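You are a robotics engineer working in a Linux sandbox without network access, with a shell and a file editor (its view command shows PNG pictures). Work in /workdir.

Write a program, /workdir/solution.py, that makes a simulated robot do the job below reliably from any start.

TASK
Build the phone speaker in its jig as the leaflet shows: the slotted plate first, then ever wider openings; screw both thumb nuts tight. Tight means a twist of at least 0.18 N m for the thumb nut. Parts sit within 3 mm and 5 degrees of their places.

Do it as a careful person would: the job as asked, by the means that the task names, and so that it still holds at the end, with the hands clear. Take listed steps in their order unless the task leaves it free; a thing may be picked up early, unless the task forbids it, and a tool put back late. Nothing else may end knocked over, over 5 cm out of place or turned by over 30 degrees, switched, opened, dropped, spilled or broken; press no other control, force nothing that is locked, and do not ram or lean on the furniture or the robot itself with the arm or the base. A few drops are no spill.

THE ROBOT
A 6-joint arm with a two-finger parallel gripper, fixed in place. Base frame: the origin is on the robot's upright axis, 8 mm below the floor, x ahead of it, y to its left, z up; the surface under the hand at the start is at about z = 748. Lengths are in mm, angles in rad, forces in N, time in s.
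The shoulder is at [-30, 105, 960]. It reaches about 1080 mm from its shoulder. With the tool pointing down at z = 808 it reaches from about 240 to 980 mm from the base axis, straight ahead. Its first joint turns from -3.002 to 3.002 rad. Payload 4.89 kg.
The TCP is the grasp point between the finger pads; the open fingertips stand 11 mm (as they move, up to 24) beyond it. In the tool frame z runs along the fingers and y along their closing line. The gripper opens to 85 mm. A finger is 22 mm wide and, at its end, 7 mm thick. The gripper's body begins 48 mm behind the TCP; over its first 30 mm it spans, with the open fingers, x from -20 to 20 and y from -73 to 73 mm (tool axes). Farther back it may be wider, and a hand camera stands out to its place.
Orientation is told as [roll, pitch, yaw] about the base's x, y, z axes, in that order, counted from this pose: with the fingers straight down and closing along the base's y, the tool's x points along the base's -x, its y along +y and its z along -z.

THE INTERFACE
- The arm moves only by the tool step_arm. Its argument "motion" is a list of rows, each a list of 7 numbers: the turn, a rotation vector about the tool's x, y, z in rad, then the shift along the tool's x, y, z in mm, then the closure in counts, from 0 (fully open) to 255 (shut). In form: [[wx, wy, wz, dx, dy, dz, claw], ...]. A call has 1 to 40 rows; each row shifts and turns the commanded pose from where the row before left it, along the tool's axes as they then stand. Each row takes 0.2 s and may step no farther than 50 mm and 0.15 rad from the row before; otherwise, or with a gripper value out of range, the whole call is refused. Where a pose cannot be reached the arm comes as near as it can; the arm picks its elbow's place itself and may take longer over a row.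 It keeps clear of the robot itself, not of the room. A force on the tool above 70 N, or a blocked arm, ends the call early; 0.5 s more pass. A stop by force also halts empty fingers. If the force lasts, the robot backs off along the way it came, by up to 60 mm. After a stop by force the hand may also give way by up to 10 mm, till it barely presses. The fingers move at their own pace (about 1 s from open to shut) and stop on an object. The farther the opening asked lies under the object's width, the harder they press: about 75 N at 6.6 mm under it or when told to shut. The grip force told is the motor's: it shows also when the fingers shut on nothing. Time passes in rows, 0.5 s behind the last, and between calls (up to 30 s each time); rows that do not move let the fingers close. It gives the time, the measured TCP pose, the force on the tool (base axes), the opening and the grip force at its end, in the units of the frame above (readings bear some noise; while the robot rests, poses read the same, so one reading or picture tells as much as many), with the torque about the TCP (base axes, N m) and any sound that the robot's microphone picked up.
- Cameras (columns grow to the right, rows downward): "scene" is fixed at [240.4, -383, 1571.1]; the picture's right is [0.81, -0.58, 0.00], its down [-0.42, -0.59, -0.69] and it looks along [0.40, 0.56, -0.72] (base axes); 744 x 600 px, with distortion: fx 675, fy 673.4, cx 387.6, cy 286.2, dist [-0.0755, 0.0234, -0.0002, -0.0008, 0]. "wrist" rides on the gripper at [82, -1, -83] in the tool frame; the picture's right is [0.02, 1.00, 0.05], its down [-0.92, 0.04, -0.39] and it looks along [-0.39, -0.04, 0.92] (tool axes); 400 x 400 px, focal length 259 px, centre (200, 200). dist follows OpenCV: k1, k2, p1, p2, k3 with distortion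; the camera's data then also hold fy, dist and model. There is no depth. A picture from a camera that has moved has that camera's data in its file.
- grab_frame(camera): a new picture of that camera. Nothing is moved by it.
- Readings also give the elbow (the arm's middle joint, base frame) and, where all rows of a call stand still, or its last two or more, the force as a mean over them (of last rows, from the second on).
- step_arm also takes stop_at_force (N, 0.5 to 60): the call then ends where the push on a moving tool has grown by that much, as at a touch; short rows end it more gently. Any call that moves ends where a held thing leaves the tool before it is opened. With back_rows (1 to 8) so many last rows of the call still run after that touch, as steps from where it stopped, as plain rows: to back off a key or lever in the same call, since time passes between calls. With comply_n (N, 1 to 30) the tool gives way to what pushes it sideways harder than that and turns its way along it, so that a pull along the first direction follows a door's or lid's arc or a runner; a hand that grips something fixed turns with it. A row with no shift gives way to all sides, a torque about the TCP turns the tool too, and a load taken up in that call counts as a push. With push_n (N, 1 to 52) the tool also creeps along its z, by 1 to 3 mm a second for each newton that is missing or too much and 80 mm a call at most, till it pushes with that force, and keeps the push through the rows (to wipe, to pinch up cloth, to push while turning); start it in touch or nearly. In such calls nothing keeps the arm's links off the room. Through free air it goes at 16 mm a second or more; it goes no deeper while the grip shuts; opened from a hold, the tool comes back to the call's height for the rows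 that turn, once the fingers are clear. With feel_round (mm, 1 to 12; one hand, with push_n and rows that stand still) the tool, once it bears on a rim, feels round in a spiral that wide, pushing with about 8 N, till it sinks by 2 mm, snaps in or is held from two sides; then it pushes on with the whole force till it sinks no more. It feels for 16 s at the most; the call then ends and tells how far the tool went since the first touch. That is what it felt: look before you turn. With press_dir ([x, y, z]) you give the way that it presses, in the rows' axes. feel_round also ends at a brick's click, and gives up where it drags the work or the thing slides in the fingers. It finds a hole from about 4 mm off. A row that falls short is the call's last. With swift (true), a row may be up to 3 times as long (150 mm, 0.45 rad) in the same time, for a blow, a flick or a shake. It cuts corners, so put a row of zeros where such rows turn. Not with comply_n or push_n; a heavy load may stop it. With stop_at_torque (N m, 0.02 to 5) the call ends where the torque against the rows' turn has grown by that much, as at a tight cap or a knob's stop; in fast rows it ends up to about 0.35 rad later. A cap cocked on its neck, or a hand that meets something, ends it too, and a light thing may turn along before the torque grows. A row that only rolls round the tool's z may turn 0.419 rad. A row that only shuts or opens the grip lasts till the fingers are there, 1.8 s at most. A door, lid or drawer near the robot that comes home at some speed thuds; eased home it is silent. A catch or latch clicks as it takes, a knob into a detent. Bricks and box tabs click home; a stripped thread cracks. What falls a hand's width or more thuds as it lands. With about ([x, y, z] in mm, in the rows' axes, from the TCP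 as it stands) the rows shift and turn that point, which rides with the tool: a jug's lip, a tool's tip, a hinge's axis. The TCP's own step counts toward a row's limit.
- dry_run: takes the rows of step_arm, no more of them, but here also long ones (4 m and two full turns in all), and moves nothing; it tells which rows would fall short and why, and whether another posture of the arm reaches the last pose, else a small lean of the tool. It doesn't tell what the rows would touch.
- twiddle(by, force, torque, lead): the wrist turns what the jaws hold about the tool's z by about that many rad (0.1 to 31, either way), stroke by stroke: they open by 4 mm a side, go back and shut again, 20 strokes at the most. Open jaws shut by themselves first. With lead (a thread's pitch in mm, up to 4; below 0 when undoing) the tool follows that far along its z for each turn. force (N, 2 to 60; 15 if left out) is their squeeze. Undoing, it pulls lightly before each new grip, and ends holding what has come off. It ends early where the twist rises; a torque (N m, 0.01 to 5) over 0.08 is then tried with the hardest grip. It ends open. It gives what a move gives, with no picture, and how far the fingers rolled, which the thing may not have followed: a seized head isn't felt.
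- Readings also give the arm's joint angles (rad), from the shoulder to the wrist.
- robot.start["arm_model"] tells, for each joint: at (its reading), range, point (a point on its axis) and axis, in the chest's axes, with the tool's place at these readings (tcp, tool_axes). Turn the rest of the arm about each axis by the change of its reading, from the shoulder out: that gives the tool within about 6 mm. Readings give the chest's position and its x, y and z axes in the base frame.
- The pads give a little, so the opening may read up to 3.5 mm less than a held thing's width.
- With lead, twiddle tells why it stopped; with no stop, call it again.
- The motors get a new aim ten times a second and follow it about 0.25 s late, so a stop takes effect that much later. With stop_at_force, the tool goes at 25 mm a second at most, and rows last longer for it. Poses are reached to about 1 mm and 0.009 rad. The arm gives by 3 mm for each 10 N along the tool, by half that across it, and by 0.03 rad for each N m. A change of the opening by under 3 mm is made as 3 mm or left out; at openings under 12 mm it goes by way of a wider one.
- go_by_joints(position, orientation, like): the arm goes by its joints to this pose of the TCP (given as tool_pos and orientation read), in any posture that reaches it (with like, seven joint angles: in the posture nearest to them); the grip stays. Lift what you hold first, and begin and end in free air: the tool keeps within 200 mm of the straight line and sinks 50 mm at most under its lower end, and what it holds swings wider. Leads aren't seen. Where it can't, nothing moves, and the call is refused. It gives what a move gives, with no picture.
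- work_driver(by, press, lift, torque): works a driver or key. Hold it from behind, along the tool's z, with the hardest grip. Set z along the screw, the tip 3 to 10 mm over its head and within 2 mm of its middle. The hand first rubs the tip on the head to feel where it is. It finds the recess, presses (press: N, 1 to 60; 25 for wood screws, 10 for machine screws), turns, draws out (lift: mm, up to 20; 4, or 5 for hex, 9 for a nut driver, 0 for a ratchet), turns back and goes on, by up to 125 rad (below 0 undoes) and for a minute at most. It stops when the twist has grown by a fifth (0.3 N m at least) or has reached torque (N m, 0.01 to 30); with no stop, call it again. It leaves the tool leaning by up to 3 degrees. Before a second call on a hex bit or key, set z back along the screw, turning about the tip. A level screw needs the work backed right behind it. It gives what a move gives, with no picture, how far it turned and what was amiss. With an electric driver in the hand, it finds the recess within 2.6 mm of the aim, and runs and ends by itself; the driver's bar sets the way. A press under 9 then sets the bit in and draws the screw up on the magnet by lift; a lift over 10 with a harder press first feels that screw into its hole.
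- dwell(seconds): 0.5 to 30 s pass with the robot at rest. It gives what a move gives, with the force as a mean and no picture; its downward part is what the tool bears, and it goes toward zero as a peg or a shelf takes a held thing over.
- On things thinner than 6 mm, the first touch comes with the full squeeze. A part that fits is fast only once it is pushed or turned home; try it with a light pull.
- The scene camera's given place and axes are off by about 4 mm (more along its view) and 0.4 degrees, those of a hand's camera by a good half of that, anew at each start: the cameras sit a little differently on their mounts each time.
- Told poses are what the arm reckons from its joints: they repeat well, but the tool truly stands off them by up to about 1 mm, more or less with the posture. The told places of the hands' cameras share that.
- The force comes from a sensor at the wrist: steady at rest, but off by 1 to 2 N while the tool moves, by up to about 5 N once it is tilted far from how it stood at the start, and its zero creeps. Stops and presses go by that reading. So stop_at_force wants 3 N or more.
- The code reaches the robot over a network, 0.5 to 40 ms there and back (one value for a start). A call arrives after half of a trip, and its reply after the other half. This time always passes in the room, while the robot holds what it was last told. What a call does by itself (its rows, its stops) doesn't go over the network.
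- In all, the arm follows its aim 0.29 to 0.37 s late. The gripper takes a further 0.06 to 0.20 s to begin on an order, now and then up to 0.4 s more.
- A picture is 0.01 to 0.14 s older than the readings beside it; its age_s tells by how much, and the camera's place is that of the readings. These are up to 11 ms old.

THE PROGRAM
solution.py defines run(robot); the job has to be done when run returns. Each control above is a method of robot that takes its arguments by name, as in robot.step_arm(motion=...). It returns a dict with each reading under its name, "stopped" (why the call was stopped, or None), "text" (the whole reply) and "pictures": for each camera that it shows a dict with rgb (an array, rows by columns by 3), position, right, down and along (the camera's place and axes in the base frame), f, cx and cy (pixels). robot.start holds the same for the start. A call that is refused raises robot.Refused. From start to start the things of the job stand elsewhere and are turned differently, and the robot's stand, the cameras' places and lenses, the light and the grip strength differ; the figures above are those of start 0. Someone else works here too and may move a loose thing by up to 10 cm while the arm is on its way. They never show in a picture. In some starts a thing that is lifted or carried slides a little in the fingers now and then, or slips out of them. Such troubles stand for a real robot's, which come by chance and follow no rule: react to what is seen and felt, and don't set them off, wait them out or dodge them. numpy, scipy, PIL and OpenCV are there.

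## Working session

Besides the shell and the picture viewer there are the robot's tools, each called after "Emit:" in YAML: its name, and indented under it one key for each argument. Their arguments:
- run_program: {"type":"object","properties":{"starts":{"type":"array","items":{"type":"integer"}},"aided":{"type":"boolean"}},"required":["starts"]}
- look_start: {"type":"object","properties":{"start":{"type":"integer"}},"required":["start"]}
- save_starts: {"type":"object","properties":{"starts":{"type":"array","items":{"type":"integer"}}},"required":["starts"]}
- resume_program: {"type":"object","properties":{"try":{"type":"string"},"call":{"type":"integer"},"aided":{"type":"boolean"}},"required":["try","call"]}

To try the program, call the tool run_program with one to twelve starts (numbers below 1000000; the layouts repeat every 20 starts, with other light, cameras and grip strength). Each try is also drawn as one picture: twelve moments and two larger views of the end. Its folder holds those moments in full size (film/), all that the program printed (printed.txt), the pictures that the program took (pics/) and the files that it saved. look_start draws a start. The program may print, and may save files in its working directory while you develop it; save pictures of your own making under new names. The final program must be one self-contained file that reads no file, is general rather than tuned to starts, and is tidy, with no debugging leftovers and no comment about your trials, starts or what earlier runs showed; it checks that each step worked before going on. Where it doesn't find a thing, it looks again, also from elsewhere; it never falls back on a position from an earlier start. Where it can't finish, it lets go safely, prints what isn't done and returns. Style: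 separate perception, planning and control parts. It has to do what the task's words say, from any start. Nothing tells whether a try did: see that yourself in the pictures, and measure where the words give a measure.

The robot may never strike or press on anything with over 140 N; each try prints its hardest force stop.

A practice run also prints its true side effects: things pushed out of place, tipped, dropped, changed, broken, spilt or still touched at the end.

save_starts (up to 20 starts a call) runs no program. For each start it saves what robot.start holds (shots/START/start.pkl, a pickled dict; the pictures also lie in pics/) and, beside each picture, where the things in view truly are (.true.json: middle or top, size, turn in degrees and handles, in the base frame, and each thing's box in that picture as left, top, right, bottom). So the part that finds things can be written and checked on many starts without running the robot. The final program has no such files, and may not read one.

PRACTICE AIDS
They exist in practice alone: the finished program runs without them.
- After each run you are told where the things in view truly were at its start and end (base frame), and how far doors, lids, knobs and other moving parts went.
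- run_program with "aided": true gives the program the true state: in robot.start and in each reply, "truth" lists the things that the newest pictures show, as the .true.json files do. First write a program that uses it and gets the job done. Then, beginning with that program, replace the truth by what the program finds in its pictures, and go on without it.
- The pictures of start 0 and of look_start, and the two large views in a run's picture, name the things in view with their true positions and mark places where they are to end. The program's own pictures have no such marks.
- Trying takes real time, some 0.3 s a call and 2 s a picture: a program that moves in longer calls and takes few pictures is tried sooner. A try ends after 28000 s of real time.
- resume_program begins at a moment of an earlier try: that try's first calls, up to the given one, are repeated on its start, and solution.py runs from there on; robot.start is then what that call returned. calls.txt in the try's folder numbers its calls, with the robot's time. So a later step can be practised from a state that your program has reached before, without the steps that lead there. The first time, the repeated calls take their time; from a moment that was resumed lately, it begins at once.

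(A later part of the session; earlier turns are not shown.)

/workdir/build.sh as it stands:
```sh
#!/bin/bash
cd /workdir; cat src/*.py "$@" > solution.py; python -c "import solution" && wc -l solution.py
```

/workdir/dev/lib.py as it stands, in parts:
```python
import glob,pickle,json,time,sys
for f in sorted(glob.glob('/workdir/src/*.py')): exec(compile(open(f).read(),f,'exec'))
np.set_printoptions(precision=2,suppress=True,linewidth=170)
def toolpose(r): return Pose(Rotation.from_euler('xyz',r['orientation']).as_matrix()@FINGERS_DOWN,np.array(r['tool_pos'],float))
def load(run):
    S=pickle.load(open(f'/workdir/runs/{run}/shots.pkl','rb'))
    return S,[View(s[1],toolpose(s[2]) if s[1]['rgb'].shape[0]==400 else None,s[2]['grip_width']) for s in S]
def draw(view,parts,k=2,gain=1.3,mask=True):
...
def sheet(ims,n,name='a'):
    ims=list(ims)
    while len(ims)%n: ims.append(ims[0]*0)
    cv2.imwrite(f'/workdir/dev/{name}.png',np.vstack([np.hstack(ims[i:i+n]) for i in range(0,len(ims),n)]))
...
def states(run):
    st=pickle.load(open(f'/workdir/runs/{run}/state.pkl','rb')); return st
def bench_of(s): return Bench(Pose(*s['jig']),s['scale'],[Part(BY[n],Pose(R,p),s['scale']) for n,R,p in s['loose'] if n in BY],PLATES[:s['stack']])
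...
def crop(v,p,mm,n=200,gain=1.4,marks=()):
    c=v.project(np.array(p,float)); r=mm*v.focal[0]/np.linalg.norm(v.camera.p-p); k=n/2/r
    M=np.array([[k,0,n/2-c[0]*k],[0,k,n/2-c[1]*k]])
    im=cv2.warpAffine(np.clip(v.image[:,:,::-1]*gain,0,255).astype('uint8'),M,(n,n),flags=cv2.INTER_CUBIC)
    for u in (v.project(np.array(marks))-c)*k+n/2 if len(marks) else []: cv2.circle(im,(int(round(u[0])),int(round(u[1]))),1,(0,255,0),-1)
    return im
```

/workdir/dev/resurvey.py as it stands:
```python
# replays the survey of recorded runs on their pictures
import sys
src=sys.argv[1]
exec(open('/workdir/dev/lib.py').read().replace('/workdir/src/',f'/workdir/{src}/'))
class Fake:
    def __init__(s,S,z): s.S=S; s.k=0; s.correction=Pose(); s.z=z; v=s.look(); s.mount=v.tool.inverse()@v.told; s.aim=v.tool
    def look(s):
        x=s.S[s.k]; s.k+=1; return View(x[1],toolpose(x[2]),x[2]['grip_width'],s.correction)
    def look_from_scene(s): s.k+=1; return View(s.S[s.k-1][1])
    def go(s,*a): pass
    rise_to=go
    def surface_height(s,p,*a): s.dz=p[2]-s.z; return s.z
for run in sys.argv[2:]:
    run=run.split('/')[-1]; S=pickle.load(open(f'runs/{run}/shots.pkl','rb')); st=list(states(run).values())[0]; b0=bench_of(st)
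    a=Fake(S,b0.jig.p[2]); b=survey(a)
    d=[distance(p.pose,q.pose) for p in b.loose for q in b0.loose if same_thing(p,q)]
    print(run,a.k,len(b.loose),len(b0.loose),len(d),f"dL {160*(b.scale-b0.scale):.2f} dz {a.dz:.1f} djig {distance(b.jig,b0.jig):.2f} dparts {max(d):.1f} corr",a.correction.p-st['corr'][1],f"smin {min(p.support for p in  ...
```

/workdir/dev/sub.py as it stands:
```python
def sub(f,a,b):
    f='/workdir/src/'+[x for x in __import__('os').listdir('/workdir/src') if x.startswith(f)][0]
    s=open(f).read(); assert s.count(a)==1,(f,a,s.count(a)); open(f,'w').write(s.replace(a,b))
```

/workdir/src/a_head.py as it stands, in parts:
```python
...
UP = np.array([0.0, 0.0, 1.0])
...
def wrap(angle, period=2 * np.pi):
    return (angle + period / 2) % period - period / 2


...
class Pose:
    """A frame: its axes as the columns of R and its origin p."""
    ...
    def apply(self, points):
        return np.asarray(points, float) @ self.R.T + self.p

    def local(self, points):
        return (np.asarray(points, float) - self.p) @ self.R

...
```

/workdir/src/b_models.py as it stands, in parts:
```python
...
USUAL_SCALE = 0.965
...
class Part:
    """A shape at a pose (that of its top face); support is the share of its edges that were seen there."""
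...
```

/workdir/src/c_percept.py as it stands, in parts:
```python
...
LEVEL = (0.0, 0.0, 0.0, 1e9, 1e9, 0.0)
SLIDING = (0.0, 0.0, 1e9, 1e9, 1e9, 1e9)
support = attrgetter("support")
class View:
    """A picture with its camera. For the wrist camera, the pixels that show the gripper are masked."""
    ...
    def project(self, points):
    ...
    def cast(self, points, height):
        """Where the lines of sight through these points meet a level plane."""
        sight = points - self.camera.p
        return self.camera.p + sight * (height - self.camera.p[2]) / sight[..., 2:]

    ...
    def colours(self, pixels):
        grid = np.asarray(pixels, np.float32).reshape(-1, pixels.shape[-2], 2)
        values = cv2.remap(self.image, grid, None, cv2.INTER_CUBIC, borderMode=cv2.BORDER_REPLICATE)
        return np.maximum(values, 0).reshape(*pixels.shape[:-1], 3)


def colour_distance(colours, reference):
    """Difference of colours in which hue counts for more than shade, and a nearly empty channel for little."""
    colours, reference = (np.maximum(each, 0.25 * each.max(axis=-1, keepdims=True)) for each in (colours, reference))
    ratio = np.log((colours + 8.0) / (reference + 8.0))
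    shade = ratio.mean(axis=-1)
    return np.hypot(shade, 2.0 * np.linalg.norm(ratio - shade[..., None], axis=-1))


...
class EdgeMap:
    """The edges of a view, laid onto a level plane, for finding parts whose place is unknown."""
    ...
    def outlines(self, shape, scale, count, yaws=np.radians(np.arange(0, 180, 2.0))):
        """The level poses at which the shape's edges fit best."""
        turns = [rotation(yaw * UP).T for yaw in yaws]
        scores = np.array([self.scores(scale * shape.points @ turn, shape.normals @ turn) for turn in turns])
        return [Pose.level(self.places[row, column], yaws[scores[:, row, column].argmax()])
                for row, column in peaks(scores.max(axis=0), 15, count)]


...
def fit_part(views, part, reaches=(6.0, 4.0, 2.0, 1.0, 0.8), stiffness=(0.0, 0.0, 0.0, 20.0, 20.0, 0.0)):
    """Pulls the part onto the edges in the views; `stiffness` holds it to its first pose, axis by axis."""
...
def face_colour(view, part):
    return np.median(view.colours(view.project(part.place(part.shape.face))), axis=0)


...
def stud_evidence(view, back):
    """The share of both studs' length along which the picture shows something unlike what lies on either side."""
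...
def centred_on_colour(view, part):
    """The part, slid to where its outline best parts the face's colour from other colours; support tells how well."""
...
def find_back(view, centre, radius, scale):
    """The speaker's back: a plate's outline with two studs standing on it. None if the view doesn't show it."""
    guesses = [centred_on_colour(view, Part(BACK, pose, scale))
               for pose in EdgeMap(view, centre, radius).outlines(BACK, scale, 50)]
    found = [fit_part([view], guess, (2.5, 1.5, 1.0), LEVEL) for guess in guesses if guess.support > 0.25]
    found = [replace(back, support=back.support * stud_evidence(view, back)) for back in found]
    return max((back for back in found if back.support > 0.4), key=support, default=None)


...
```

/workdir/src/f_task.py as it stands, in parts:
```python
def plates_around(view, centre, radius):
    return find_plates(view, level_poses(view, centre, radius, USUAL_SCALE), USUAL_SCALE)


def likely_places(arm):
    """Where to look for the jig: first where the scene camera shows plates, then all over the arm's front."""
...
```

```bash
cd /workdir && cat > dev/fb.py <<'EOF'
# margins of find_back on the overview shot of each recorded run
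import sys
src=sys.argv[1]
exec(open('/workdir/dev/lib.py').read().replace('/workdir/src/',f'/workdir/{src}/'))
for run in sys.argv[2:]:
    run=run.split('/')[-1]
    try:
        S,V=load(run); st=list(states(run).values())[0]
    except Exception as e: continue
    if len(S)<8 or S[1][1]['rgb'].shape[0]==400: continue
    b0=bench_of(st); view=V[2]
    place=b0.place([0,60,0]); place[2]=770
    plates=max((plates_around(view, place + rise * UP, 400.0) for rise in (0, -20, 20)), key=len)
    place[2] = np.median([plate.pose.p[2] for plate in plates]) - 4.0
    outl=EdgeMap(view, place, 330.).outlines(BACK, USUAL_SCALE, 50)
    truth=view.cast(b0.jig.p,place[2])
    rows=[]
    for i,pose in enumerate(outl):
        g=centred_on_colour(view, Part(BACK, pose, USUAL_SCALE))
        f=fit_part([view], g, (2.5, 1.5, 1.0), LEVEL)
        rows.append((np.linalg.norm((f.pose.p-truth)[:2]),i,g.support,f.support,stud_evidence(view,f),np.linalg.norm((pose.p-truth)[:2]),np.degrees(wrap(f.pose.yaw-b0.jig.yaw,np.pi))))
    rows=np.array(rows)
    ok=(rows[:,0]<8)&(abs(rows[:,6])<3)
    good=rows[ok]; bad=rows[~ok&(rows[:,2]>0.25)]
    gb=good[(good[:,3]*good[:,4]).argmax()] if len(good) else None
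    bb=bad[(bad[:,3]*bad[:,4]).argmax()] if len(bad) else None
    print(run,len(good),gb,'| bad',bb[[0,2,3,4]])
EOF
(python dev/fb.py src runs/01[5-9]_* runs/02*_* > /tmp/fb_new.txt &  python dev/fb.py bak/src_028 runs/01[5-9]_* runs/02*_* > /tmp/fb_old.txt; wait); cat /tmp/fb_new.txt; echo; grep 028_ /tmp/fb_old.txt
```

```text
015_start120 1 [ 1.66  6.    0.58  0.87  0.95  1.64 -0.39] | bad [319.37   0.32   0.67   0.35]
015_start121 1 [ 2.54 12.    0.51  0.88  1.    2.7  -0.18] | bad [348.68   0.32   0.63   0.4 ]
015_start122 1 [ 6.38  9.    0.84  0.79  1.    3.51 -0.74] | bad [101.94   0.74   1.     0.25]
015_start123 1 [ 3.13 12.    0.71  0.79  1.    2.59  0.04] | bad [279.37   0.35   0.58   0.35]
016_start124 1 [ 1.24 13.    0.8   0.89  1.    1.16 -0.1 ] | bad [339.54   0.39   0.65   0.3 ]
016_start125 1 [0.51 7.   0.76 0.79 1.   1.83 0.01] | bad [261.38   0.27   0.62   0.35]
016_start126 1 [ 1.51 13.    0.77  0.86  0.7  10.25 -0.18] | bad [271.54   0.31   0.62   0.25]
016_start127 1 [ 3.   26.    0.72  0.84  0.95  2.7   0.16] | bad [100.67   0.76   1.     0.3 ]
017_start128 1 [ 2.22  8.    0.59  0.78  1.    4.3  -0.26] | bad [222.01   0.81   1.     0.4 ]
017_start129 1 [ 2.33 13.    0.53  0.72  0.9   0.85  0.36] | bad [91.28  0.79  1.    0.3 ]
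017_start130 1 [ 4.22 13.    0.74  0.88  0.8   3.18 -0.22] | bad [117.21   0.55   0.51   0.4 ]
017_start131 1 [ 3.77 11.    0.64  0.83  0.75  4.81  0.03] | bad [274.05   0.28   0.68   0.35]
017_start132 1 [ 2.52 19.    0.73  0.88  1.    3.55  0.49] | bad [89.55  0.7   1.    0.25]
017_start133 1 [ 0.75 12.    0.63  0.89  1.    0.4  -0.56] | bad [100.4    0.9    1.     0.25]
019_start128 1 [ 2.31  8.    0.68  0.76  1.    7.15 -0.16] | bad [100.85   0.56   1.     0.4 ]
019_start133 1 [ 0.78 11.    0.64  0.9   1.    0.37 -0.39] | bad [100.5    0.91   1.     0.25]
024_start112 1 [ 2.01 21.    0.72  0.85  0.8   2.27  0.28] | bad [88.56  0.75  1.    0.25]
024_start113 1 [ 5.34 11.    0.62  0.83  0.8   6.87 -0.28] | bad [103.18   0.87   1.     0.25]
024_start114 1 [ 5.09 14.    0.64  0.68  1.    5.03 -0.11] | bad [227.56   0.85   1.     0.3 ]
024_start115 1 [ 3.52 14.    0.42  0.82  1.    3.2  -0.09] | bad [98.24  0.61  1.    0.4 ]
024_start116 1 [0.75 8.   0.51 0.85 0.7  2.54 0.26] | bad [97.24  0.71  1.    0.35]
024_start117 1 [ 2.62 23.    0.65  0.84  1.    9.03 -0.04] | bad [276.22   0.37   0.62   0.4 ]
025_start120 1 [ 1.94  6.    0.59  0.89  1.    2.83 -0.19] | bad [320.87   0.3    0.6    0.35]
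025_start121 1 [ 2.54 12.    0.49  0.87  1.    2.67 -0.15] | bad [348.71   0.32   0.61   0.35]
025_start124 2 [ 1.58 17.    0.67  0.86  0.95 20.33  0.06] | bad [340.19   0.4    0.6    0.35]
025_start125 1 [ 0.33  7.    0.76  0.74  1.    1.83 -0.05] | bad [259.2    0.29   0.62   0.35]
025_start134 1 [ 1.35 35.    0.76  0.78  1.    1.43  1.31] | bad [229.19   0.9    1.     0.3 ]
025_start135 1 [ 6.97  8.    0.47  0.71  0.7   3.24 -0.48] | bad [102.05   0.65   1.     0.3 ]
028_start100 2 [ 1.91 18.    0.76  0.72  1.   11.74 -0.15] | bad [97.62  0.69  1.    0.25]
028_start101 1 [0.96 9.   0.44 0.74 1.   1.54 0.23] | bad [277.16   0.64   1.     0.3 ]
028_start102 2 [ 1.47 30.    0.74  0.79  1.    8.9   0.19] | bad [100.29   0.69   1.     0.25]
028_start103 1 [ 1.83 15.    0.67  0.88  0.9   1.35  0.4 ] | bad [280.56   0.33   0.66   0.35]

028_start100 2 [ 2.34 20.    0.76  0.86  1.    9.77 -0.02] | bad [96.82  0.66  1.    0.25]
028_start101 1 [ 0.83 11.    0.65  0.88  0.95  8.73  0.17] | bad [95.34  0.85  1.    0.3 ]
028_start102 2 [ 1.41 35.    0.69  0.88  0.95  7.29  0.12] | bad [99.42  0.67  1.    0.25]
028_start103 1 [ 1.42 14.    0.65  0.92  0.95  2.29  0.4 ] | bad [328.86   0.35   0.62   0.35]
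```

```bash
cd /workdir && cat > dev/fb2.py <<'EOF'
exec(open('/workdir/dev/lib.py').read())
run='028_start101'
S,V=load(run); st=list(states(run).values())[0]; b0=bench_of(st); view=V[2]
class F:
    def look_from_scene(s): return V[1]
place=next(likely_places(F())); print(place)
plates=max((plates_around(view, place + rise * UP, 400.0) for rise in (0, -20, 20)), key=len)
place[2] = np.median([plate.pose.p[2] for plate in plates]) - 4.0
print(place,len(plates),b0.jig.p,b0.scale)
outl=EdgeMap(view, place, 330.).outlines(BACK, USUAL_SCALE, 50)
truth=view.cast(b0.jig.p,place[2]); ims=[]
for i,pose in enumerate(outl):
    if np.linalg.norm(pose.p-truth)<40:
        g=centred_on_colour(view, Part(BACK, pose, USUAL_SCALE)); f=fit_part([view], g, (2.5, 1.5, 1.0), LEVEL)
        print(i,pose.p-truth,np.degrees(wrap(pose.yaw-b0.jig.yaw,np.pi)),g.pose.p-truth,g.support,f.support,stud_evidence(view,f),face_colour(view,g))
        ims.append(crop(view,truth,110,500,1.6,f.place(f.shape.points)))
sheet(ims,2)
EOF
python dev/fb2.py; python dev/resurvey.py src runs/028_start101 2>&1 | tail -5
```

```text
[582.93 173.71 770.  ]
[582.93 173.71 785.47] 8 [530.62 170.35 779.76] 0.9767540469453595
9 [0.73 1.61 0.  ] 0.5022284456694743 [ 1.4  -3.17  0.  ] 0.44783535599708557 0.66875 0.55 [83.37 51.68 25.66]
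028_start101 11 9 10 9 dL -0.01 dz 4.9 djig 1.10 dparts 10.9 corr [0.05 0.07 0.5 ] smin 0.89 ['thumb nut on its side']
```

View /workdir/dev/a.png

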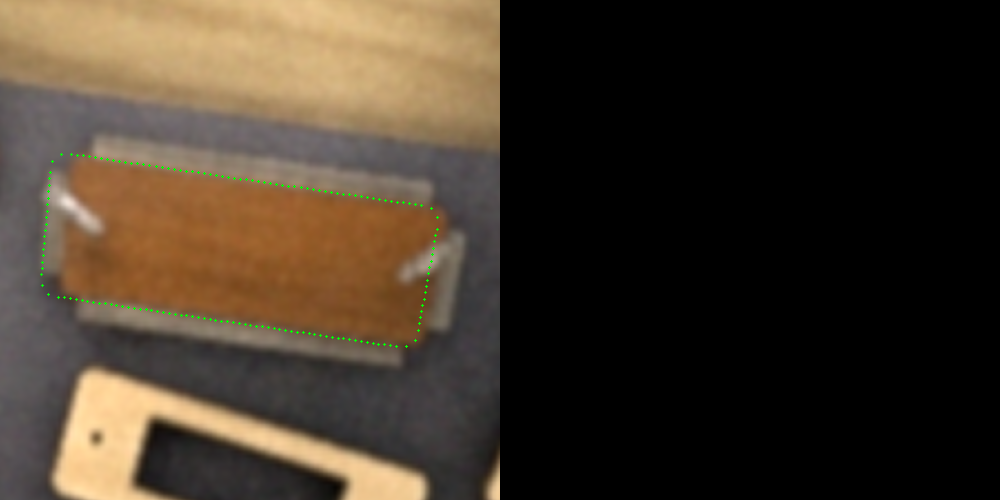

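```bash
cd /workdir && diff bak/src_028/c_percept.py src/c_percept.py; cat > dev/fb3.py <<'EOF'
import sys
exec(open('/workdir/dev/lib.py').read())
D=[]
import os
if os.path.exists('dev/fb3.pkl'): D=pickle.load(open('dev/fb3.pkl','rb'))
else:
  for run in sorted(glob.glob('runs/01[2-9]_*')+glob.glob('runs/02*_*')):
    run=run.split('/')[-1]
    try:
        S,V=load(run); st=list(states(run).values())[0]
    except Exception as e: continue
    if len(S)<8 or S[1][1]['rgb'].shape[0]==400: continue
    b0=bench_of(st); view=V[2]
    place=b0.place([0,60,0]); place[2]=770
    plates=max((plates_around(view, place + rise * UP, 400.0) for rise in (0, -20, 20)), key=len)
    place[2] = np.median([plate.pose.p[2] for plate in plates]) - 4.0
    D.append((run,S[2],place,st))
  pickle.dump(D,open('dev/fb3.pkl','wb'))
def cc(view,part,gain,gin,gout,win):
    shifts = np.array(list(product(np.arange(-20.0, 20.1, 1.0), np.arange(-10.0, 10.1, 1.0), [0.0])))
    colour = face_colour(view, part)
    inside, outside = (np.minimum(gain * colour_distance(view.colours(view.project(
        part.place(shifts[:, None] + part.shape.points + gap * part.shape.normals))), colour), 1.0) for gap in (-gin, gout))
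    score = (outside - win*inside).mean(axis=1)
    return replace(part, pose=Pose(part.pose.R, part.place(shifts[score.argmax()])), support=float(score.max()))
res={}
for run,s,place,st in D:
    view=View(s[1],toolpose(s[2]),s[2]['grip_width']); b0=bench_of(st)
    v2=View(s[1],toolpose(s[2]),s[2]['grip_width'],Pose(*st['corr']))
    truth=view.cast(view.camera.apply(v2.camera.local(b0.jig.p)),place[2])
    outl=[p for p in EdgeMap(view, place, 330.).outlines(BACK, USUAL_SCALE, 50) if np.linalg.norm(p.p-truth)<30]
    for key in [(2,3,3,1),(3,3,3,1),(4,3,3,1),(3,2,3,1),(3,2,4,1),(3,3,4,1),(2,2,4,2),(2,2,3,2)]:
        best=None
        for pose in outl:
            g=cc(view,Part(BACK,pose,USUAL_SCALE),*key); f=fit_part([view], g, (2.5, 1.5, 1.0), LEVEL)
            r=(f.support*stud_evidence(view,f),g.support,np.linalg.norm(g.pose.p-truth),np.linalg.norm(f.pose.p-truth))
            best=r if best is None or r>best else best
        res.setdefault(key,[]).append(best)
for k,r in res.items():
    r=np.array(r); print(k,len(r),'score',np.percentile(r[:,0],[0,10,50]),'col',np.percentile(r[:,1],[0,10,50]),'err0',np.percentile(r[:,2],[50,90,100]),'err',np.percentile(r[:,3],[50,90,100]))
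EOF
python dev/fb3.py
```

```text
5a6
> GAMMA = 2.2
22c23
<         self.image = cv2.GaussianBlur(np.asarray(picture["rgb"], np.float32), (0, 0), 0.6)
---
>         self.image = cv2.GaussianBlur(np.asarray(picture["rgb"], np.float32) ** GAMMA, (0, 0), 0.6) ** (1 / GAMMA)
59c60,61
<     """Difference of colours in which hue counts for more than shade."""
---
>     """Difference of colours in which hue counts for more than shade, and a nearly empty channel for little."""
>     colours, reference = (np.maximum(each, 0.25 * each.max(axis=-1, keepdims=True)) for each in (colours, reference))
115a118,130
> def slopes(profiles):
>     return np.linalg.norm(np.roll(profiles, -1, 1) - np.roll(profiles, 1, 1), axis=-1)
> 
> 
> def nearest_crests(values, columns):
>     """For each row, the place of the crest next to the given column, to a fraction of a column."""
>     rows, last = np.arange(len(values)), values.shape[1] - 3
>     for _ in range(2):
>         columns = np.clip(columns - 1 + np.argmax([values[rows, columns + k] for k in (-1, 0, 1)], axis=0), 2, last)
>     before, top, after = (values[rows, columns + k] for k in (-2, 0, 2))
>     return columns + np.clip((after - before) / np.maximum(2 * top - before - after, 1e-6), -1, 1)
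> 
> 
119a135
>     The exact place is taken in linear light, where blur does not shift it toward the darker side.
141c157
<     slope = np.linalg.norm(np.roll(profile, -1, 1) - np.roll(profile, 1, 1), axis=-1) / (np.linalg.norm(colour) + 20)
---
>     slope = slopes(profile) / (np.linalg.norm(colour) + 20)
149,151c165
<     before, top, after = (slope[rows, best + k] for k in (-2, 0, 2))
<     offset = steps[best] - beyond[rows, best]
<     offset += np.clip(0.5 * (after - before) / np.maximum(2 * top - before - after, 1e-6), -0.5, 0.5)
---
>     offset = steps[0] + nearest_crests(slopes(profile ** GAMMA), best) / 2 - beyond[rows, best]
398c412
<                 yield flat if flat.support > SURE else nut
---
>                 yield flat if flat.support > (LIKELY if len(views) > 1 else SURE) else nut
(2, 3, 3, 1) 50 score [0.49 0.66 0.78] col [0.42 0.51 0.67] err0 [0.92 1.76 3.57] err [ 4.11 11.5  15.37]
(3, 3, 3, 1) 50 score [0.41 0.63 0.78] col [0.27 0.36 0.53] err0 [1.28 2.33 5.54] err [ 3.94 11.13 15.41]
(4, 3, 3, 1) 50 score [0.48 0.6  0.78] col [0.2  0.31 0.43] err0 [1.71 4.11 6.  ] err [ 3.86 11.13 12.94]
(3, 2, 3, 1) 50 score [0.03 0.53 0.76] col [0.25 0.32 0.42] err0 [2.95 4.9  5.73] err [ 4.9  12.89 14.02]
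(3, 2, 4, 1) 50 score [0.03 0.5  0.73] col [0.2  0.32 0.42] err0 [ 2.96  5.54 25.79] err [ 5.18 13.12 26.41]
(3, 3, 4, 1) 50 score [0.41 0.63 0.78] col [0.27 0.36 0.53] err0 [1.24 2.33 5.79] err [ 3.94 11.13 15.41]
(2, 2, 4, 2) 50 score [0.12 0.48 0.78] col [-0.36 -0.23  0.14] err0 [1.51 4.2  6.27] err [ 4.61 12.   13.7 ]
(2, 2, 3, 2) 50 score [0.38 0.57 0.79] col [-0.36 -0.24  0.14] err0 [1.51 3.2  5.31] err [ 4.28 12.2  13.7 ]
```

```bash
cd /workdir && python - <<'EOF'
s=open('dev/fb3.py').read()
s=s[:s.index('res={}')]+'''res={}
for run,s,place,st in D:
    view=View(s[1],toolpose(s[2]),s[2]['grip_width']); b0=bench_of(st)
    v2=View(s[1],toolpose(s[2]),s[2]['grip_width'],Pose(*st['corr']))
    for jit in ([0,0,0],[10.7,3.4,0],[-20.3,12.9,0]):
      pl=place+jit
      truth=view.cast(view.camera.apply(v2.camera.local(b0.jig.p)),pl[2])
      outl=[p for p in EdgeMap(view, pl, 330.).outlines(BACK, USUAL_SCALE, 50) if np.linalg.norm(p.p-truth)<30]
      gs=[cc(view,Part(BACK,pose,USUAL_SCALE),2,3,3,1) for pose in outl]
      for key in [((2.5,1.5,1.0),LEVEL),((2.5,1.5,1.0),(0,0,1e9,1e9,1e9,0)),((2.5,1.5,1.0),(1e9,1e9,1e9,1e9,1e9,0)),((2.5,1.5,1.0),(3,3,1e9,1e9,1e9,0))]:
        best=None
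        for g in gs:
            f=fit_part([view], g, *key)
            r=(f.support*stud_evidence(view,f),f.support,stud_evidence(view,f),np.linalg.norm(f.pose.p-truth),abs(np.degrees(wrap(f.pose.yaw-b0.jig.yaw,np.pi))))
            best=r if best is None or r>best else best
        if best is None: print(run,jit,'none'); continue
        res.setdefault(key,[]).append(best)
for k,r in res.items():
    r=np.array(r); print(k,len(r),'score',np.percentile(r[:,0],[0,10,50]),'sup',np.percentile(r[:,1],[0,10,50]),'stud',np.percentile(r[:,2],[0,10,50]),'err',np.percentile(r[:,3],[50,90,100]),np.percentile(r[:,4],[50,90,100]))
'''
open('dev/fb4.py','w').write(s)
EOF
python dev/fb4.py
```

```text
((2.5, 1.5, 1.0), (0.0, 0.0, 0.0, 1000000000.0, 1000000000.0, 0.0)) 150 score [0.45 0.65 0.78] sup [0.68 0.72 0.84] stud [0.65 0.8  1.  ] err [ 4.42 11.37 16.06] [0.18 0.5  1.31]
((2.5, 1.5, 1.0), (0, 0, 1000000000.0, 1000000000.0, 1000000000.0, 0)) 150 score [0.43 0.59 0.76] sup [0.51 0.61 0.78] stud [0.75 0.85 1.  ] err [0.68 1.74 2.33] [0.16 0.49 1.24]
((2.5, 1.5, 1.0), (1000000000.0, 1000000000.0, 1000000000.0, 1000000000.0, 1000000000.0, 0)) 150 score [0.45 0.6  0.72] sup [0.46 0.62 0.75] stud [0.8 0.9 1. ] err [0.92 1.99 4.33] [0.33 0.76 1.68]
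((2.5, 1.5, 1.0), (3, 3, 1000000000.0, 1000000000.0, 1000000000.0, 0)) 150 score [0.44 0.62 0.73] sup [0.46 0.63 0.78] stud [0.8 0.9 1. ] err [0.8  1.82 4.28] [0.21 0.71 1.23]
```

```bash
cd /workdir && python - <<'EOF'
exec(open('dev/sub.py').read())
sub('c','SLIDING = (0.0, 0.0, 1e9, 1e9, 1e9, 1e9)','SLIDING = (0.0, 0.0, 1e9, 1e9, 1e9, 0.0)')
sub('c','''(2.5, 1.5, 1.0), LEVEL) for guess in guesses if guess.support > 0.25]
    found = [replace(back, support=back.support * stud_evidence(view, back)) for back in found]
    return max((back for back in found if back.support > 0.4), key=support, default=None)''','''(2.5, 1.5, 1.0), SLIDING) for guess in guesses if guess.support > 0.25]
    found = [replace(back, support=np.sqrt(back.support) * stud_evidence(view, back)) for back in found]
    return max((back for back in found if back.support > 0.5), key=support, default=None)''')
s=open('dev/fb3.py').read()
s=s[:s.index('res={}')]+'''R=[]
for run,s,place,st in D:
    view=View(s[1],toolpose(s[2]),s[2]['grip_width']); b0=bench_of(st)
    v2=View(s[1],toolpose(s[2]),s[2]['grip_width'],Pose(*st['corr']))
    for jit in ([10.7,3.4,0],[-20.3,12.9,0]):
      pl=place+jit
      truth=view.cast(view.camera.apply(v2.camera.local(b0.jig.p)),pl[2])
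      gs=[centred_on_colour(view,Part(BACK,pose,USUAL_SCALE)) for pose in EdgeMap(view, pl, 330.).outlines(BACK, USUAL_SCALE, 50)]
      fs=[fit_part([view], g, (2.5,1.5,1.0),SLIDING) for g in gs if g.support>0.25]
      r=np.array([(np.linalg.norm(f.pose.p-truth),np.sqrt(f.support)*stud_evidence(view,f)) for f in fs])
      R.append((r[r[:,0]<5,1].max(),r[r[:,0]>=5,1].max()))
R=np.array(R); print(np.percentile(R[:,0],[0,5,50]),np.percentile(R[:,1],[50,95,100]))
'''
open('dev/fb4.py','w').write(s)
EOF
(python dev/fb4.py > /tmp/a.txt &  python dev/resurvey.py src runs/028_* runs/025_* runs/024_* > /tmp/b.txt 2>&1; wait); cat /tmp/a.txt /tmp/b.txt
```

```text
[0.61 0.67 0.87] [0.27 0.39 0.4 ]
028_start100 8 10 10 10 dL 0.14 dz 2.6 djig 0.06 dparts 12.3 corr [ 0.03  0.05 -0.02] smin 0.96 []
028_start101 8 10 10 10 dL 0.09 dz 2.5 djig 0.47 dparts 12.3 corr [ 0.   -0.01  0.02] smin 0.99 []
028_start102 8 10 8 8 dL 0.10 dz -0.3 djig 0.13 dparts 12.4 corr [ 0.06 -0.05  0.17] smin 0.98 []
028_start103 8 10 10 10 dL 0.08 dz 3.1 djig 0.18 dparts 11.9 corr [0.02 0.   0.02] smin 0.97 []
025_start120 8 10 10 10 dL 0.05 dz 3.2 djig 0.13 dparts 0.1 corr [ 0.08  0.05 -0.02] smin 0.99 []
025_start121 8 10 10 10 dL 0.08 dz -0.3 djig 0.15 dparts 0.2 corr [0.01 0.   0.01] smin 0.98 []
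025_start124 8 10 10 10 dL 0.06 dz 2.7 djig 0.45 dparts 0.2 corr [-0.    0.02  0.  ] smin 0.99 []
025_start125 8 10 10 10 dL 0.11 dz 4.6 djig 0.39 dparts 0.2 corr [ 0.03  0.17 -0.07] smin 0.98 []
025_start134 8 10 10 10 dL 0.05 dz -2.4 djig 0.16 dparts 12.0 corr [-0.12 -0.06  0.06] smin 0.99 []
025_start135 8 10 10 10 dL 0.13 dz 2.1 djig 0.17 dparts 0.6 corr [0.05 0.12 0.01] smin 0.97 []
024_start112 8 10 10 10 dL 0.09 dz 0.7 djig 0.14 dparts 0.3 corr [-0.01  0.06  0.03] smin 0.98 []
024_start113 8 10 10 10 dL 0.11 dz 3.1 djig 0.06 dparts 0.2 corr [ 0.06  0.08 -0.03] smin 0.97 []
024_start114 8 10 10 10 dL 0.07 dz -2.4 djig 0.07 dparts 12.0 corr [-0.04  0.03 -0.04] smin 0.98 []
024_start115 8 10 10 10 dL 0.06 dz -1.3 djig 0.21 dparts 0.4 corr [ 0.1   0.04 -0.03] smin 0.97 []
024_start116 8 10 10 10 dL 0.11 dz 3.6 djig 0.07 dparts 0.5 corr [-0.02  0.05 -0.05] smin 0.99 []
024_start117 8 10 10 10 dL 0.08 dz 1.3 djig 0.07 dparts 0.2 corr [-0.05  0.03 -0.03] smin 0.98 []
```

```bash
cd /workdir && sed -i 's/,\[p.shape.name for p in b.loose if p.shape not in PLATES+\[NUT\]\])/,[p.shape.name for p in b.loose if p.shape not in PLATES+[NUT]],[round(p.pose.p[2]-b.board_height) for p in b.loose if p.shape in NUTS])/' dev/resurvey.py && (python dev/resurvey.py src runs/028_* runs/025_*  > /tmp/a.txt 2>&1 & python dev/resurvey.py src runs/01[5-7]_*  > /tmp/b.txt 2>&1; wait); cut -c1-22,85- /tmp/a.txt /tmp/b.txt; cat dev/drop.py dev/dn.py dev/onstud.py dev/horn.py dev/ev.sh
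```

```text
028_start100 8 10 10 1] smin 0.96 [] [14, 14]
028_start101 8 10 10 1] smin 0.99 [] [14, 25]
028_start102 8 10 8 8  smin 0.98 [] [14, 14]
028_start103 8 10 10 1min 0.97 [] [13, 13]
025_start120 8 10 10 1 smin 0.99 [] [14, 14]
025_start121 8 10 10 1min 0.98 [] [14, 14]
025_start124 8 10 10 1 smin 0.99 [] [14, 14]
025_start125 8 10 10 1 smin 0.98 [] [13, 13]
025_start134 8 10 10 16] smin 0.99 [] [14, 14]
025_start135 8 10 10 1in 0.97 [] [14, 14]
015_start120 8 10 10 1 smin 0.99 [] [14, 14]
015_start121 8 10 10 1in 0.98 [] [14, 14]
015_start122 8 10 10 16] smin 0.98 [] [-6, 14]
015_start123 8 10 10 1 smin 0.96 [] [13, 13]
016_start124 8 10 10 1 smin 0.99 [] [14, 14]
016_start125 8 10 10 1] smin 0.99 [] [13, 13]
016_start126 8 10 10 1] smin 0.98 [] [14, 14]
016_start127 8 10 10 1] smin 0.97 [] [14, 14]
017_start128 8 10 10 1] smin 0.98 [] [14, 14]
017_start129 8 10 9 9  0.96 [] [13, 13]
017_start130 8 10 10 1 smin 0.99 [] [13, 13]
017_start131 8 10 10 1] smin 0.98 [] [13, 13]
017_start132 8 10 10 1smin 0.98 [] [14, 26]
017_start133 8 10 10 1] smin 0.99 [] [25, 14]


# ---- practice only: lets each carried part go once, at a random row of its trip ----
_DROP = dict(armed=False, done={}, rng=None)
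_move0 = Arm.move
def _move(self, *waypoints, step=35.0, **options):
    if not (_DROP['armed'] and len(waypoints) == 5): return _move0(self, *waypoints, step=step, **options)
    _DROP['armed'] = False
    if _DROP['rng'] is None: _DROP['rng'] = np.random.default_rng(int(abs(self.aim.p).sum() * 1000))
    poses = [self.aim]
    for waypoint in waypoints: poses += interpolate(poses[-1], waypoint, step)
    ch = [a.inverse() @ b for a, b in zip(poses, poses[1:])]
    rows = [[*rotation_vector(c.R).tolist(), *c.p.tolist(), self.claw] for c in ch] + [[0] * 6 + [self.claw] for _ in range(3)]
    k = int(_DROP['rng'].integers(3, min(36, len(rows) - 2)))
    self.claw = self.counts(self.opening + 14)
    for r in rows[k:]: r[6] = self.claw
    self.reading = dict(self.robot.step_arm(motion=rows[:k + 3]), stopped=f'DROPPED row {k} of {len(ch)}')
    self.aim = self.pose
    return False
Arm.move = _move
def _arm_drop(name, key):
    f = getattr(Builder, name)
    def g(self, held, **a):
        k = (held.shape.name, tuple(a.values()))
        if held.shape is NUT or (held.shape in PLATES and is_square(held)):
            _DROP['done'][k] = _DROP['done'].get(k, 0) + 1
            _DROP['armed'] = _DROP['done'][k] <= DROPS[key]
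        return f(self, held, **a)
    setattr(Builder, name, g)
_arm_drop('lower_onto_studs', 0); _arm_drop('start_thread', 1)
DROPS = [1, 1]
DROPS = [0, 2]


# ---- practice only: lets every other plate go once its holes are on the studs ----
_feel0 = Arm.feel
_ON = dict(n=0)
def _feel(self, goal, force, step=5.0):
    if force == 12:
        _ON['n'] += 1
        if _ON['n'] in (1, 2, 5, 8):
            self.set_opening(self.opening + 14)
            return True
    return _feel0(self, goal, force, step)
Arm.feel = _feel


# ---- practice only: lets the second nut go over the horn once ----
_st0 = Builder.start_thread
_HORN = dict(n=1, side=-1)
def _st(self, held, side):
    if side == _HORN['side'] and _HORN['n']:
        _HORN['n'] -= 1
        rng = np.random.default_rng()
        at = self.bench.place([rng.uniform(-35, 35), rng.uniform(-8, 8), STUD_HEIGHT + 25])
        self.travel(tool_pose(at, self.bench.stroke_yaw(side)).shifted(*-held.pose.p))
        self.arm.set_opening(40); self.arm.move(self.arm.aim)
        raise StepFailed('DROPPED into the horn')
    return _st0(self, held, side)
Builder.start_thread = _st
for r in "$@"; do echo "== $r"; grep -h "^!!\|>> take_off\|<< lift_out\|>> add_\|>> tighten\|twid\|<< horn_is\|>> reseat\|left the tool\|heard\|Traceback" $r/log.txt | grep -v "!! pick" | sed -e 's/ step.* w[0-9]/ w/' -e 's/ twid.* w[0-9]/ twid w/' -e 's/mean force: [^]]*]//' -e 's/>> //;s/<< //;s/horn plate /p/g;s/; the commanded.*//' | tr '\n' ';' | sed 's/lift_out_nut False ;take_off_plate \[\];/off;/g'; echo; done
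```

```bash
cd /workdir && rm -rf bak/src_029 && cp -r src bak/src_029 && ./build.sh dev/onstud.py dev/drop.py dev/dn.py dev/wrap.py && python -c "import solution"
```

```text
1870 solution.py
```

Emit:
run_program:
  starts: [100,102,103,101]
  aided: true

```text
start 100: the program ran to its end; ended at 2159 s after 1209 calls; force stops 0; side effects: none; picture: runs/029_start100/film.png
truly, at the start (base frame, mm): phone slot plate middle [744.0, 349.0, 780.0], turned -74.0 degrees; horn plate middle [846.0, -62.0, 777.0], turned -68.0 degrees; horn plate middle [554.0, 290.0, 776.0], turned 139.0 degrees; horn plate middle [637.0, -73.0, 778.0], turned -56.0 degrees; horn plate middle [740.0, -66.0, 778.0], turned -76.0 degrees; horn plate middle [655.0, 343.0, 778.0], turned -73.0 degrees; horn plate middle [812.0, 161.0, 778.0], turned -88.0 degrees; horn plate middle [712.0, 142.0, 778.0], turned -77.0 degrees; thumb nut middle [591.0, 446.0, 774.0], turned 56.0 degrees; thumb nut middle [714.0, -204.0, 774.0], turned 5.0 degrees
truly, at the end (base frame, mm): phone slot plate middle [614.0, 120.0, 785.0], turned -78.0 degrees; horn plate middle [614.0, 120.0, 795.0], turned -78.0 degrees; horn plate middle [615.0, 121.0, 803.0], turned 102.0 degrees; horn plate middle [613.0, 121.0, 812.0], turned 102.0 degrees; horn plate middle [615.0, 120.0, 821.0], turned -78.0 degrees; horn plate middle [614.0, 121.0, 830.0], turned -78.0 degrees; horn plate middle [614.0, 121.0, 838.0], turned -78.0 degrees; horn plate middle [614.0, 121.0, 847.0], turned -78.0 degrees; thumb nut middle [600.0, 184.0, 859.0], turned 24.0 degrees; thumb nut middle [628.0, 56.0, 858.0], turned -54.0 degrees; speaker back middle [614.0, 120.0, 813.0], turned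 -78.0 degrees; grey project board middle [700.0, 140.0, 762.0], turned -77.0 degrees; speaker leaflet middle [955.0, 166.0, 881.0], turned -79.0 degrees
The speaker is built and both thumb nuts are tight.

start 102: the program ran to its end; ended at 1336 s after 714 calls; force stops 0; side effects: none; picture: runs/029_start102/film.png
truly, at the start (base frame, mm): phone slot plate middle [824.0, -111.0, 762.0], turned -93.0 degrees; horn plate middle [749.0, 83.0, 761.0], turned 61.0 degrees; horn plate middle [836.0, 74.0, 761.0], turned 71.0 degrees; horn plate middle [584.0, -305.0, 761.0], turned 87.0 degrees; horn plate middle [792.0, -338.0, 761.0], turned -101.0 degrees; horn plate middle [645.0, 100.0, 761.0], turned -105.0 degrees; horn plate middle [707.0, -312.0, 761.0], turned 89.0 degrees; horn plate middle [728.0, -118.0, 761.0], turned -98.0 degrees; thumb nut middle [726.0, 195.0, 756.0], turned -66.0 degrees; thumb nut middle [652.0, -424.0, 756.0], turned -26.0 degrees
truly, at the end (base frame, mm): phone slot plate middle [629.0, -105.0, 767.0], turned -98.0 degrees; horn plate middle [628.0, -105.0, 777.0], turned 82.0 degrees; horn plate middle [628.0, -105.0, 786.0], turned 82.0 degrees; horn plate middle [629.0, -104.0, 795.0], turned 82.0 degrees; horn plate middle [629.0, -105.0, 804.0], turned -98.0 degrees; horn plate middle [628.0, -105.0, 813.0], turned -98.0 degrees; horn plate middle [628.0, -105.0, 822.0], turned 82.0 degrees; horn plate middle [628.0, -104.0, 830.0], turned -98.0 degrees; thumb nut middle [638.0, -39.0, 842.0], turned 23.0 degrees; thumb nut middle [619.0, -170.0, 842.0], turned -21.0 degrees; speaker back middle [629.0, -104.0, 796.0], turned -98.0 degrees; grey project board middle [716.0, -116.0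, 744.0], turned -98.0 degrees; speaker leaflet middle [988.0, -71.0, 863.0], turned -99.0 degrees
The speaker is built and both thumb nuts are tight.

start 103: the program ran to its end; ended at 1382 s after 651 calls; force stops 0; side effects: speaker nut0 was dropped, not set down; picture: runs/029_start103/film.png
truly, at the start (base frame, mm): phone slot plate middle [643.0, 81.0, 761.0], turned -97.0 degrees; horn plate middle [697.0, -316.0, 760.0], turned 64.0 degrees; horn plate middle [561.0, 101.0, 760.0], turned -100.0 degrees; horn plate middle [485.0, -275.0, 758.0], turned -124.0 degrees; horn plate middle [703.0, -94.0, 760.0], turned -106.0 degrees; horn plate middle [733.0, 69.0, 760.0], turned -97.0 degrees; horn plate middle [602.0, -291.0, 760.0], turned 79.0 degrees; horn plate middle [625.0, -111.0, 760.0], turned -97.0 degrees; thumb nut middle [603.0, 211.0, 756.0], turned -114.0 degrees; thumb nut middle [550.0, -422.0, 756.0], turned -92.0 degrees
truly, at the end (base frame, mm): phone slot plate middle [530.0, -101.0, 766.0], turned -97.0 degrees; horn plate middle [530.0, -101.0, 776.0], turned 83.0 degrees; horn plate middle [530.0, -101.0, 784.0], turned -97.0 degrees; horn plate middle [529.0, -100.0, 793.0], turned -97.0 degrees; horn plate middle [529.0, -100.0, 801.0], turned -97.0 degrees; horn plate middle [530.0, -100.0, 810.0], turned -97.0 degrees; horn plate middle [529.0, -101.0, 818.0], turned 83.0 degrees; horn plate middle [529.0, -100.0, 827.0], turned -97.0 degrees; thumb nut middle [538.0, 23.0, 756.0], turned -29.0 degrees; thumb nut middle [522.0, -163.0, 841.0], turned 174.0 degrees; speaker back middle [530.0, -100.0, 794.0], turned -97.0 degrees; grey project board middle [614.0, -111.0, 744.0], turned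 -97.0 degrees; speaker leaflet middle [865.0, -149.0, 864.0], turned -97.0 degrees
Not done: start the left nut, tighten the right nut, tighten the left nut (all attempts to start the left nut failed).

start 101: the program ran to its end; ended at 1301 s after 784 calls; force stops 0; side effects: none; picture: runs/029_start101/film.png
truly, at the start (base frame, mm): phone slot plate middle [583.0, 377.0, 781.0], turned 84.0 degrees; horn plate middle [751.0, 11.0, 780.0], turned 82.0 degrees; horn plate middle [505.0, 378.0, 780.0], turned -88.0 degrees; horn plate middle [731.0, 192.0, 780.0], turned -79.0 degrees; horn plate middle [541.0, -21.0, 780.0], turned 119.0 degrees; horn plate middle [701.0, 392.0, 780.0], turned 103.0 degrees; horn plate middle [625.0, 192.0, 780.0], turned -92.0 degrees; horn plate middle [662.0, -18.0, 780.0], turned 82.0 degrees; thumb nut middle [519.0, 492.0, 776.0], turned 83.0 degrees; thumb nut middle [616.0, -117.0, 776.0], turned 49.0 degrees
truly, at the end (base frame, mm): phone slot plate middle [531.0, 171.0, 786.0], turned -83.0 degrees; horn plate middle [531.0, 171.0, 796.0], turned 97.0 degrees; horn plate middle [531.0, 170.0, 805.0], turned -83.0 degrees; horn plate middle [531.0, 171.0, 813.0], turned -83.0 degrees; horn plate middle [531.0, 171.0, 822.0], turned -83.0 degrees; horn plate middle [531.0, 171.0, 831.0], turned 97.0 degrees; horn plate middle [531.0, 171.0, 840.0], turned -83.0 degrees; horn plate middle [531.0, 171.0, 848.0], turned 97.0 degrees; thumb nut middle [523.0, 235.0, 859.0], turned 178.0 degrees; thumb nut middle [539.0, 106.0, 859.0], turned 30.0 degrees; speaker back middle [531.0, 171.0, 815.0], turned -83.0 degrees; grey project board middle [618.0, 182.0, 763.0], turned -83.0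 degrees; speaker leaflet middle [874.0, 248.0, 882.0], turned -84.0 degrees
The speaker is built and both thumb nuts are tight.
```

```bash
cd /workdir && sh dev/ev.sh runs/029_*
```

```text
== runs/029_start100
add_plate [slotted plate];!! lower_onto_studs FAILED the part left the fingers;add_plate [p1];!! lower_onto_studs FAILED the part left the fingers;add_plate [p2];add_plate [p3];add_plate [p4];!! lower_onto_studs FAILED the part left the fingers;add_plate [p5];add_plate [p6];add_plate [p7];!! lower_onto_studs FAILED the part left the fingers;add_nut [1];!! start_thread FAILED DROPPED row 16 of 20;horn_is_empty False ;off;off;off;off;off;off;off;off;lift_out_nut True ;add_plate [slotted plate];add_plate [p1];add_plate [p2];add_plate [p3];add_plate [p4];add_plate [p5];add_plate [p6];add_plate [p7];add_nut [1];  #704 t1187.5 w8.9 g0.0 heard: thud;!! start_thread FAILED DROPPED row 23 of 27;horn_is_empty True ;!! add_nut FAILED the nut did not get onto its stud;add_nut [1];horn_is_empty True ;!! add_nut FAILED the nut did not get onto its stud;add_nut [1];horn_is_empty True ;!! add_nut FAILED the nut did not get onto its stud;add_nut [1];add_nut [-1];horn_is_empty True ;!! add_nut FAILED the nut did not get onto its stud;add_nut [-1];  #836 t1483.0 w9.1 g0.0 heard: thud;!! start_thread FAILED DROPPED row 23 of 26;horn_is_empty True ;!! add_nut FAILED the nut did not get onto its stud;add_nut [-1];!! grip FAILED something is in the fingers' way;horn_is_empty True ;!! add_nut FAILED the nut did not get onto its stud;add_nut [-1];horn_is_empty True ;!! add_nut FAILED the nut did not get onto its stud;add_nut [-1];horn_is_empty True ;!! add_nut FAILED the nut did not get onto its stud;add_nut [-1];  #923 t1686.3 w7.6 g0.1 heard: thud;!! start_thread FAILED DROPPED row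 10 of 22;horn_is_empty True ;!! add_nut FAILED the nut did not get onto its stud;add_nut [-1];tighten_nut [1];tighten_nut [-1];
== runs/029_start101
add_plate [slotted plate];!! lower_onto_studs FAILED the part left the fingers;add_plate [p1];!! lower_onto_studs FAILED the part left the fingers;add_plate [p2];add_plate [p3];add_plate [p4];!! lower_onto_studs FAILED the part left the fingers;add_plate [p5];  #191 t290.8 w7.2 g0.0 stopped in row 5: the held thing left the tool;!! lower_onto_studs FAILED stopped in row 5: the held thing left the tool;!! require_seated FAILED the p5 did not get onto the stack;!! add_plate FAILED the p5 did not get onto the stack;add_plate [p5];!! require_seated FAILED the p5 did not get onto the stack;!! add_plate FAILED the p5 did not get onto the stack;add_plate [p5];add_plate [p6];add_plate [p7];!! lower_onto_studs FAILED the part left the fingers;add_nut [1];  #318 t507.3 w8.8 g0.0 heard: thud;!! start_thread FAILED DROPPED row 24 of 27;horn_is_empty True ;!! add_nut FAILED the nut did not get onto its stud;add_nut [1];  #339 t546.2 w8.8 g0.0 heard: thud;!! start_thread FAILED DROPPED row 6 of 18;horn_is_empty True ;!! add_nut FAILED the nut did not get onto its stud;add_nut [1];add_nut [-1];  #385 t638.1 w0.0 g0.0 heard: thud;!! start_thread FAILED DROPPED row 11 of 25;horn_is_empty True ;!! add_nut FAILED the nut did not get onto its stud;add_nut [-1];horn_is_empty True ;!! add_nut FAILED the nut did not get onto its stud;add_nut [-1];horn_is_empty True ;!! add_nut FAILED the nut did not get onto its stud;add_nut [-1];  #458 t800.4 w7.6 g0.1 heard: thud;!! start_thread FAILED DROPPED row 17 of 23;horn_is_empty True ;!! add_nut FAILED the nut did not get onto its stud;add_nut [-1];!! grip FAILED something is in the fingers' way;horn_is_empty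 True ;!! add_nut FAILED the nut did not get onto its stud;add_nut [-1];tighten_nut [1];tighten_nut [-1];
== runs/029_start102
add_plate [slotted plate];!! lower_onto_studs FAILED the part left the fingers;add_plate [p1];!! lower_onto_studs FAILED the part left the fingers;add_plate [p2];add_plate [p3];add_plate [p4];!! lower_onto_studs FAILED the part left the fingers;add_plate [p5];add_plate [p6];add_plate [p7];!! lower_onto_studs FAILED the part left the fingers;add_nut [1];!! refit FAILED the thumb nut is not where it was seen;horn_is_empty True ;!! add_nut FAILED the nut did not get onto its stud;add_nut [1];  #304 t472.3 w8.1 g0.1 heard: thud;!! start_thread FAILED DROPPED row 7 of 25;horn_is_empty True ;!! add_nut FAILED the nut did not get onto its stud;add_nut [1];horn_is_empty True ;!! add_nut FAILED the nut did not get onto its stud;add_nut [1];horn_is_empty True ;!! add_nut FAILED the nut did not get onto its stud;add_nut [1];  #375 t621.9 w8.3 g0.1 heard: thud;!! start_thread FAILED DROPPED row 15 of 25;horn_is_empty True ;!! add_nut FAILED the nut did not get onto its stud;add_nut [1];horn_is_empty True ;!! add_nut FAILED the nut did not get onto its stud;add_nut [1];horn_is_empty True ;!! add_nut FAILED the nut did not get onto its stud;add_nut [1];add_nut [-1];  #479 t839.2 w8.9 g0.1 heard: thud;!! start_thread FAILED DROPPED row 9 of 19;horn_is_empty True ;!! add_nut FAILED the nut did not get onto its stud;add_nut [-1];horn_is_empty True ;!! add_nut FAILED the nut did not get onto its stud;add_nut [-1];horn_is_empty True ;!! add_nut FAILED the nut did not get onto its stud;add_nut [-1];  #554 t1008.1 w8.3 g0.1 heard: thud;!! start_thread FAILED DROPPED row 17 of 23;horn_is_empty True ;!! add_nut FAILED the nut did not get onto its stud;add_nut [-1];tighten_nut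 [1];tighten_nut [-1];
== runs/029_start103
add_plate [slotted plate];!! lower_onto_studs FAILED the part left the fingers;add_plate [p1];!! lower_onto_studs FAILED the part left the fingers;add_plate [p2];add_plate [p3];add_plate [p4];!! lower_onto_studs FAILED the part left the fingers;add_plate [p5];add_plate [p6];add_plate [p7];!! lower_onto_studs FAILED the part left the fingers;add_nut [1];  #286 t415.8 w7.5 g0.1 heard: thud;!! start_thread FAILED DROPPED row 13 of 23;horn_is_empty True ;!! add_nut FAILED the nut did not get onto its stud;add_nut [1];!! grip FAILED the fingers did not close on the upturned thumb nut;horn_is_empty True ;!! add_nut FAILED the nut did not get onto its stud;add_nut [1];  #326 t494.2 w7.5 g0.2  | heard: thud;!! start_thread FAILED DROPPED row 27 of 27;horn_is_empty True ;!! add_nut FAILED the nut did not get onto its stud;add_nut [1];add_nut [-1];!! grip FAILED something is in the fingers' way;horn_is_empty True ;!! add_nut FAILED the nut did not get onto its stud;add_nut [-1];!! grip FAILED something is in the fingers' way;horn_is_empty True ;!! add_nut FAILED the nut did not get onto its stud;add_nut [-1];!! grip FAILED something is in the fingers' way;horn_is_empty True ;!! add_nut FAILED the nut did not get onto its stud;add_nut [-1];!! grip FAILED something is in the fingers' way;horn_is_empty True ;!! add_nut FAILED the nut did not get onto its stud;add_nut [-1];!! grip FAILED something is in the fingers' way;horn_is_empty True ;!! add_nut FAILED the nut did not get onto its stud;add_nut [-1];!! grip FAILED the fingers did not close on the upturned thumb nut;horn_is_empty True ;!! add_nut FAILED the nut did not get onto its stud;add_nut [-1];!! grip FAILED something is in the fingers' way;horn_is_empty True ;!! add_nut FAILED the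 nut did not get onto its stud;add_nut [-1];!! grip FAILED something is in the fingers' way;horn_is_empty True ;!! add_nut FAILED the nut did not get onto its stud;add_nut [-1];!! grip FAILED something is in the fingers' way;horn_is_empty True ;!! add_nut FAILED the nut did not get onto its stud;add_nut [-1];!! grip FAILED something is in the fingers' way;horn_is_empty True ;!! add_nut FAILED the nut did not get onto its stud;add_nut [-1];!! grip FAILED something is in the fingers' way;horn_is_empty True ;!! add_nut FAILED the nut did not get onto its stud;add_nut [-1];!! grip FAILED something is in the fingers' way;horn_is_empty True ;!! add_nut FAILED the nut did not get onto its stud;add_nut [-1];!! grip FAILED something is in the fingers' way;horn_is_empty True ;!! add_nut FAILED the nut did not get onto its stud;add_nut [-1];!! grip FAILED the fingers did not close on the upturned thumb nut;horn_is_empty True ;!! add_nut FAILED the nut did not get onto its stud;add_nut [-1];!! grip FAILED something is in the fingers' way;horn_is_empty True ;!! add_nut FAILED the nut did not get onto its stud;add_nut [-1];!! grip FAILED something is in the fingers' way;horn_is_empty True ;!! add_nut FAILED the nut did not get onto its stud;
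```

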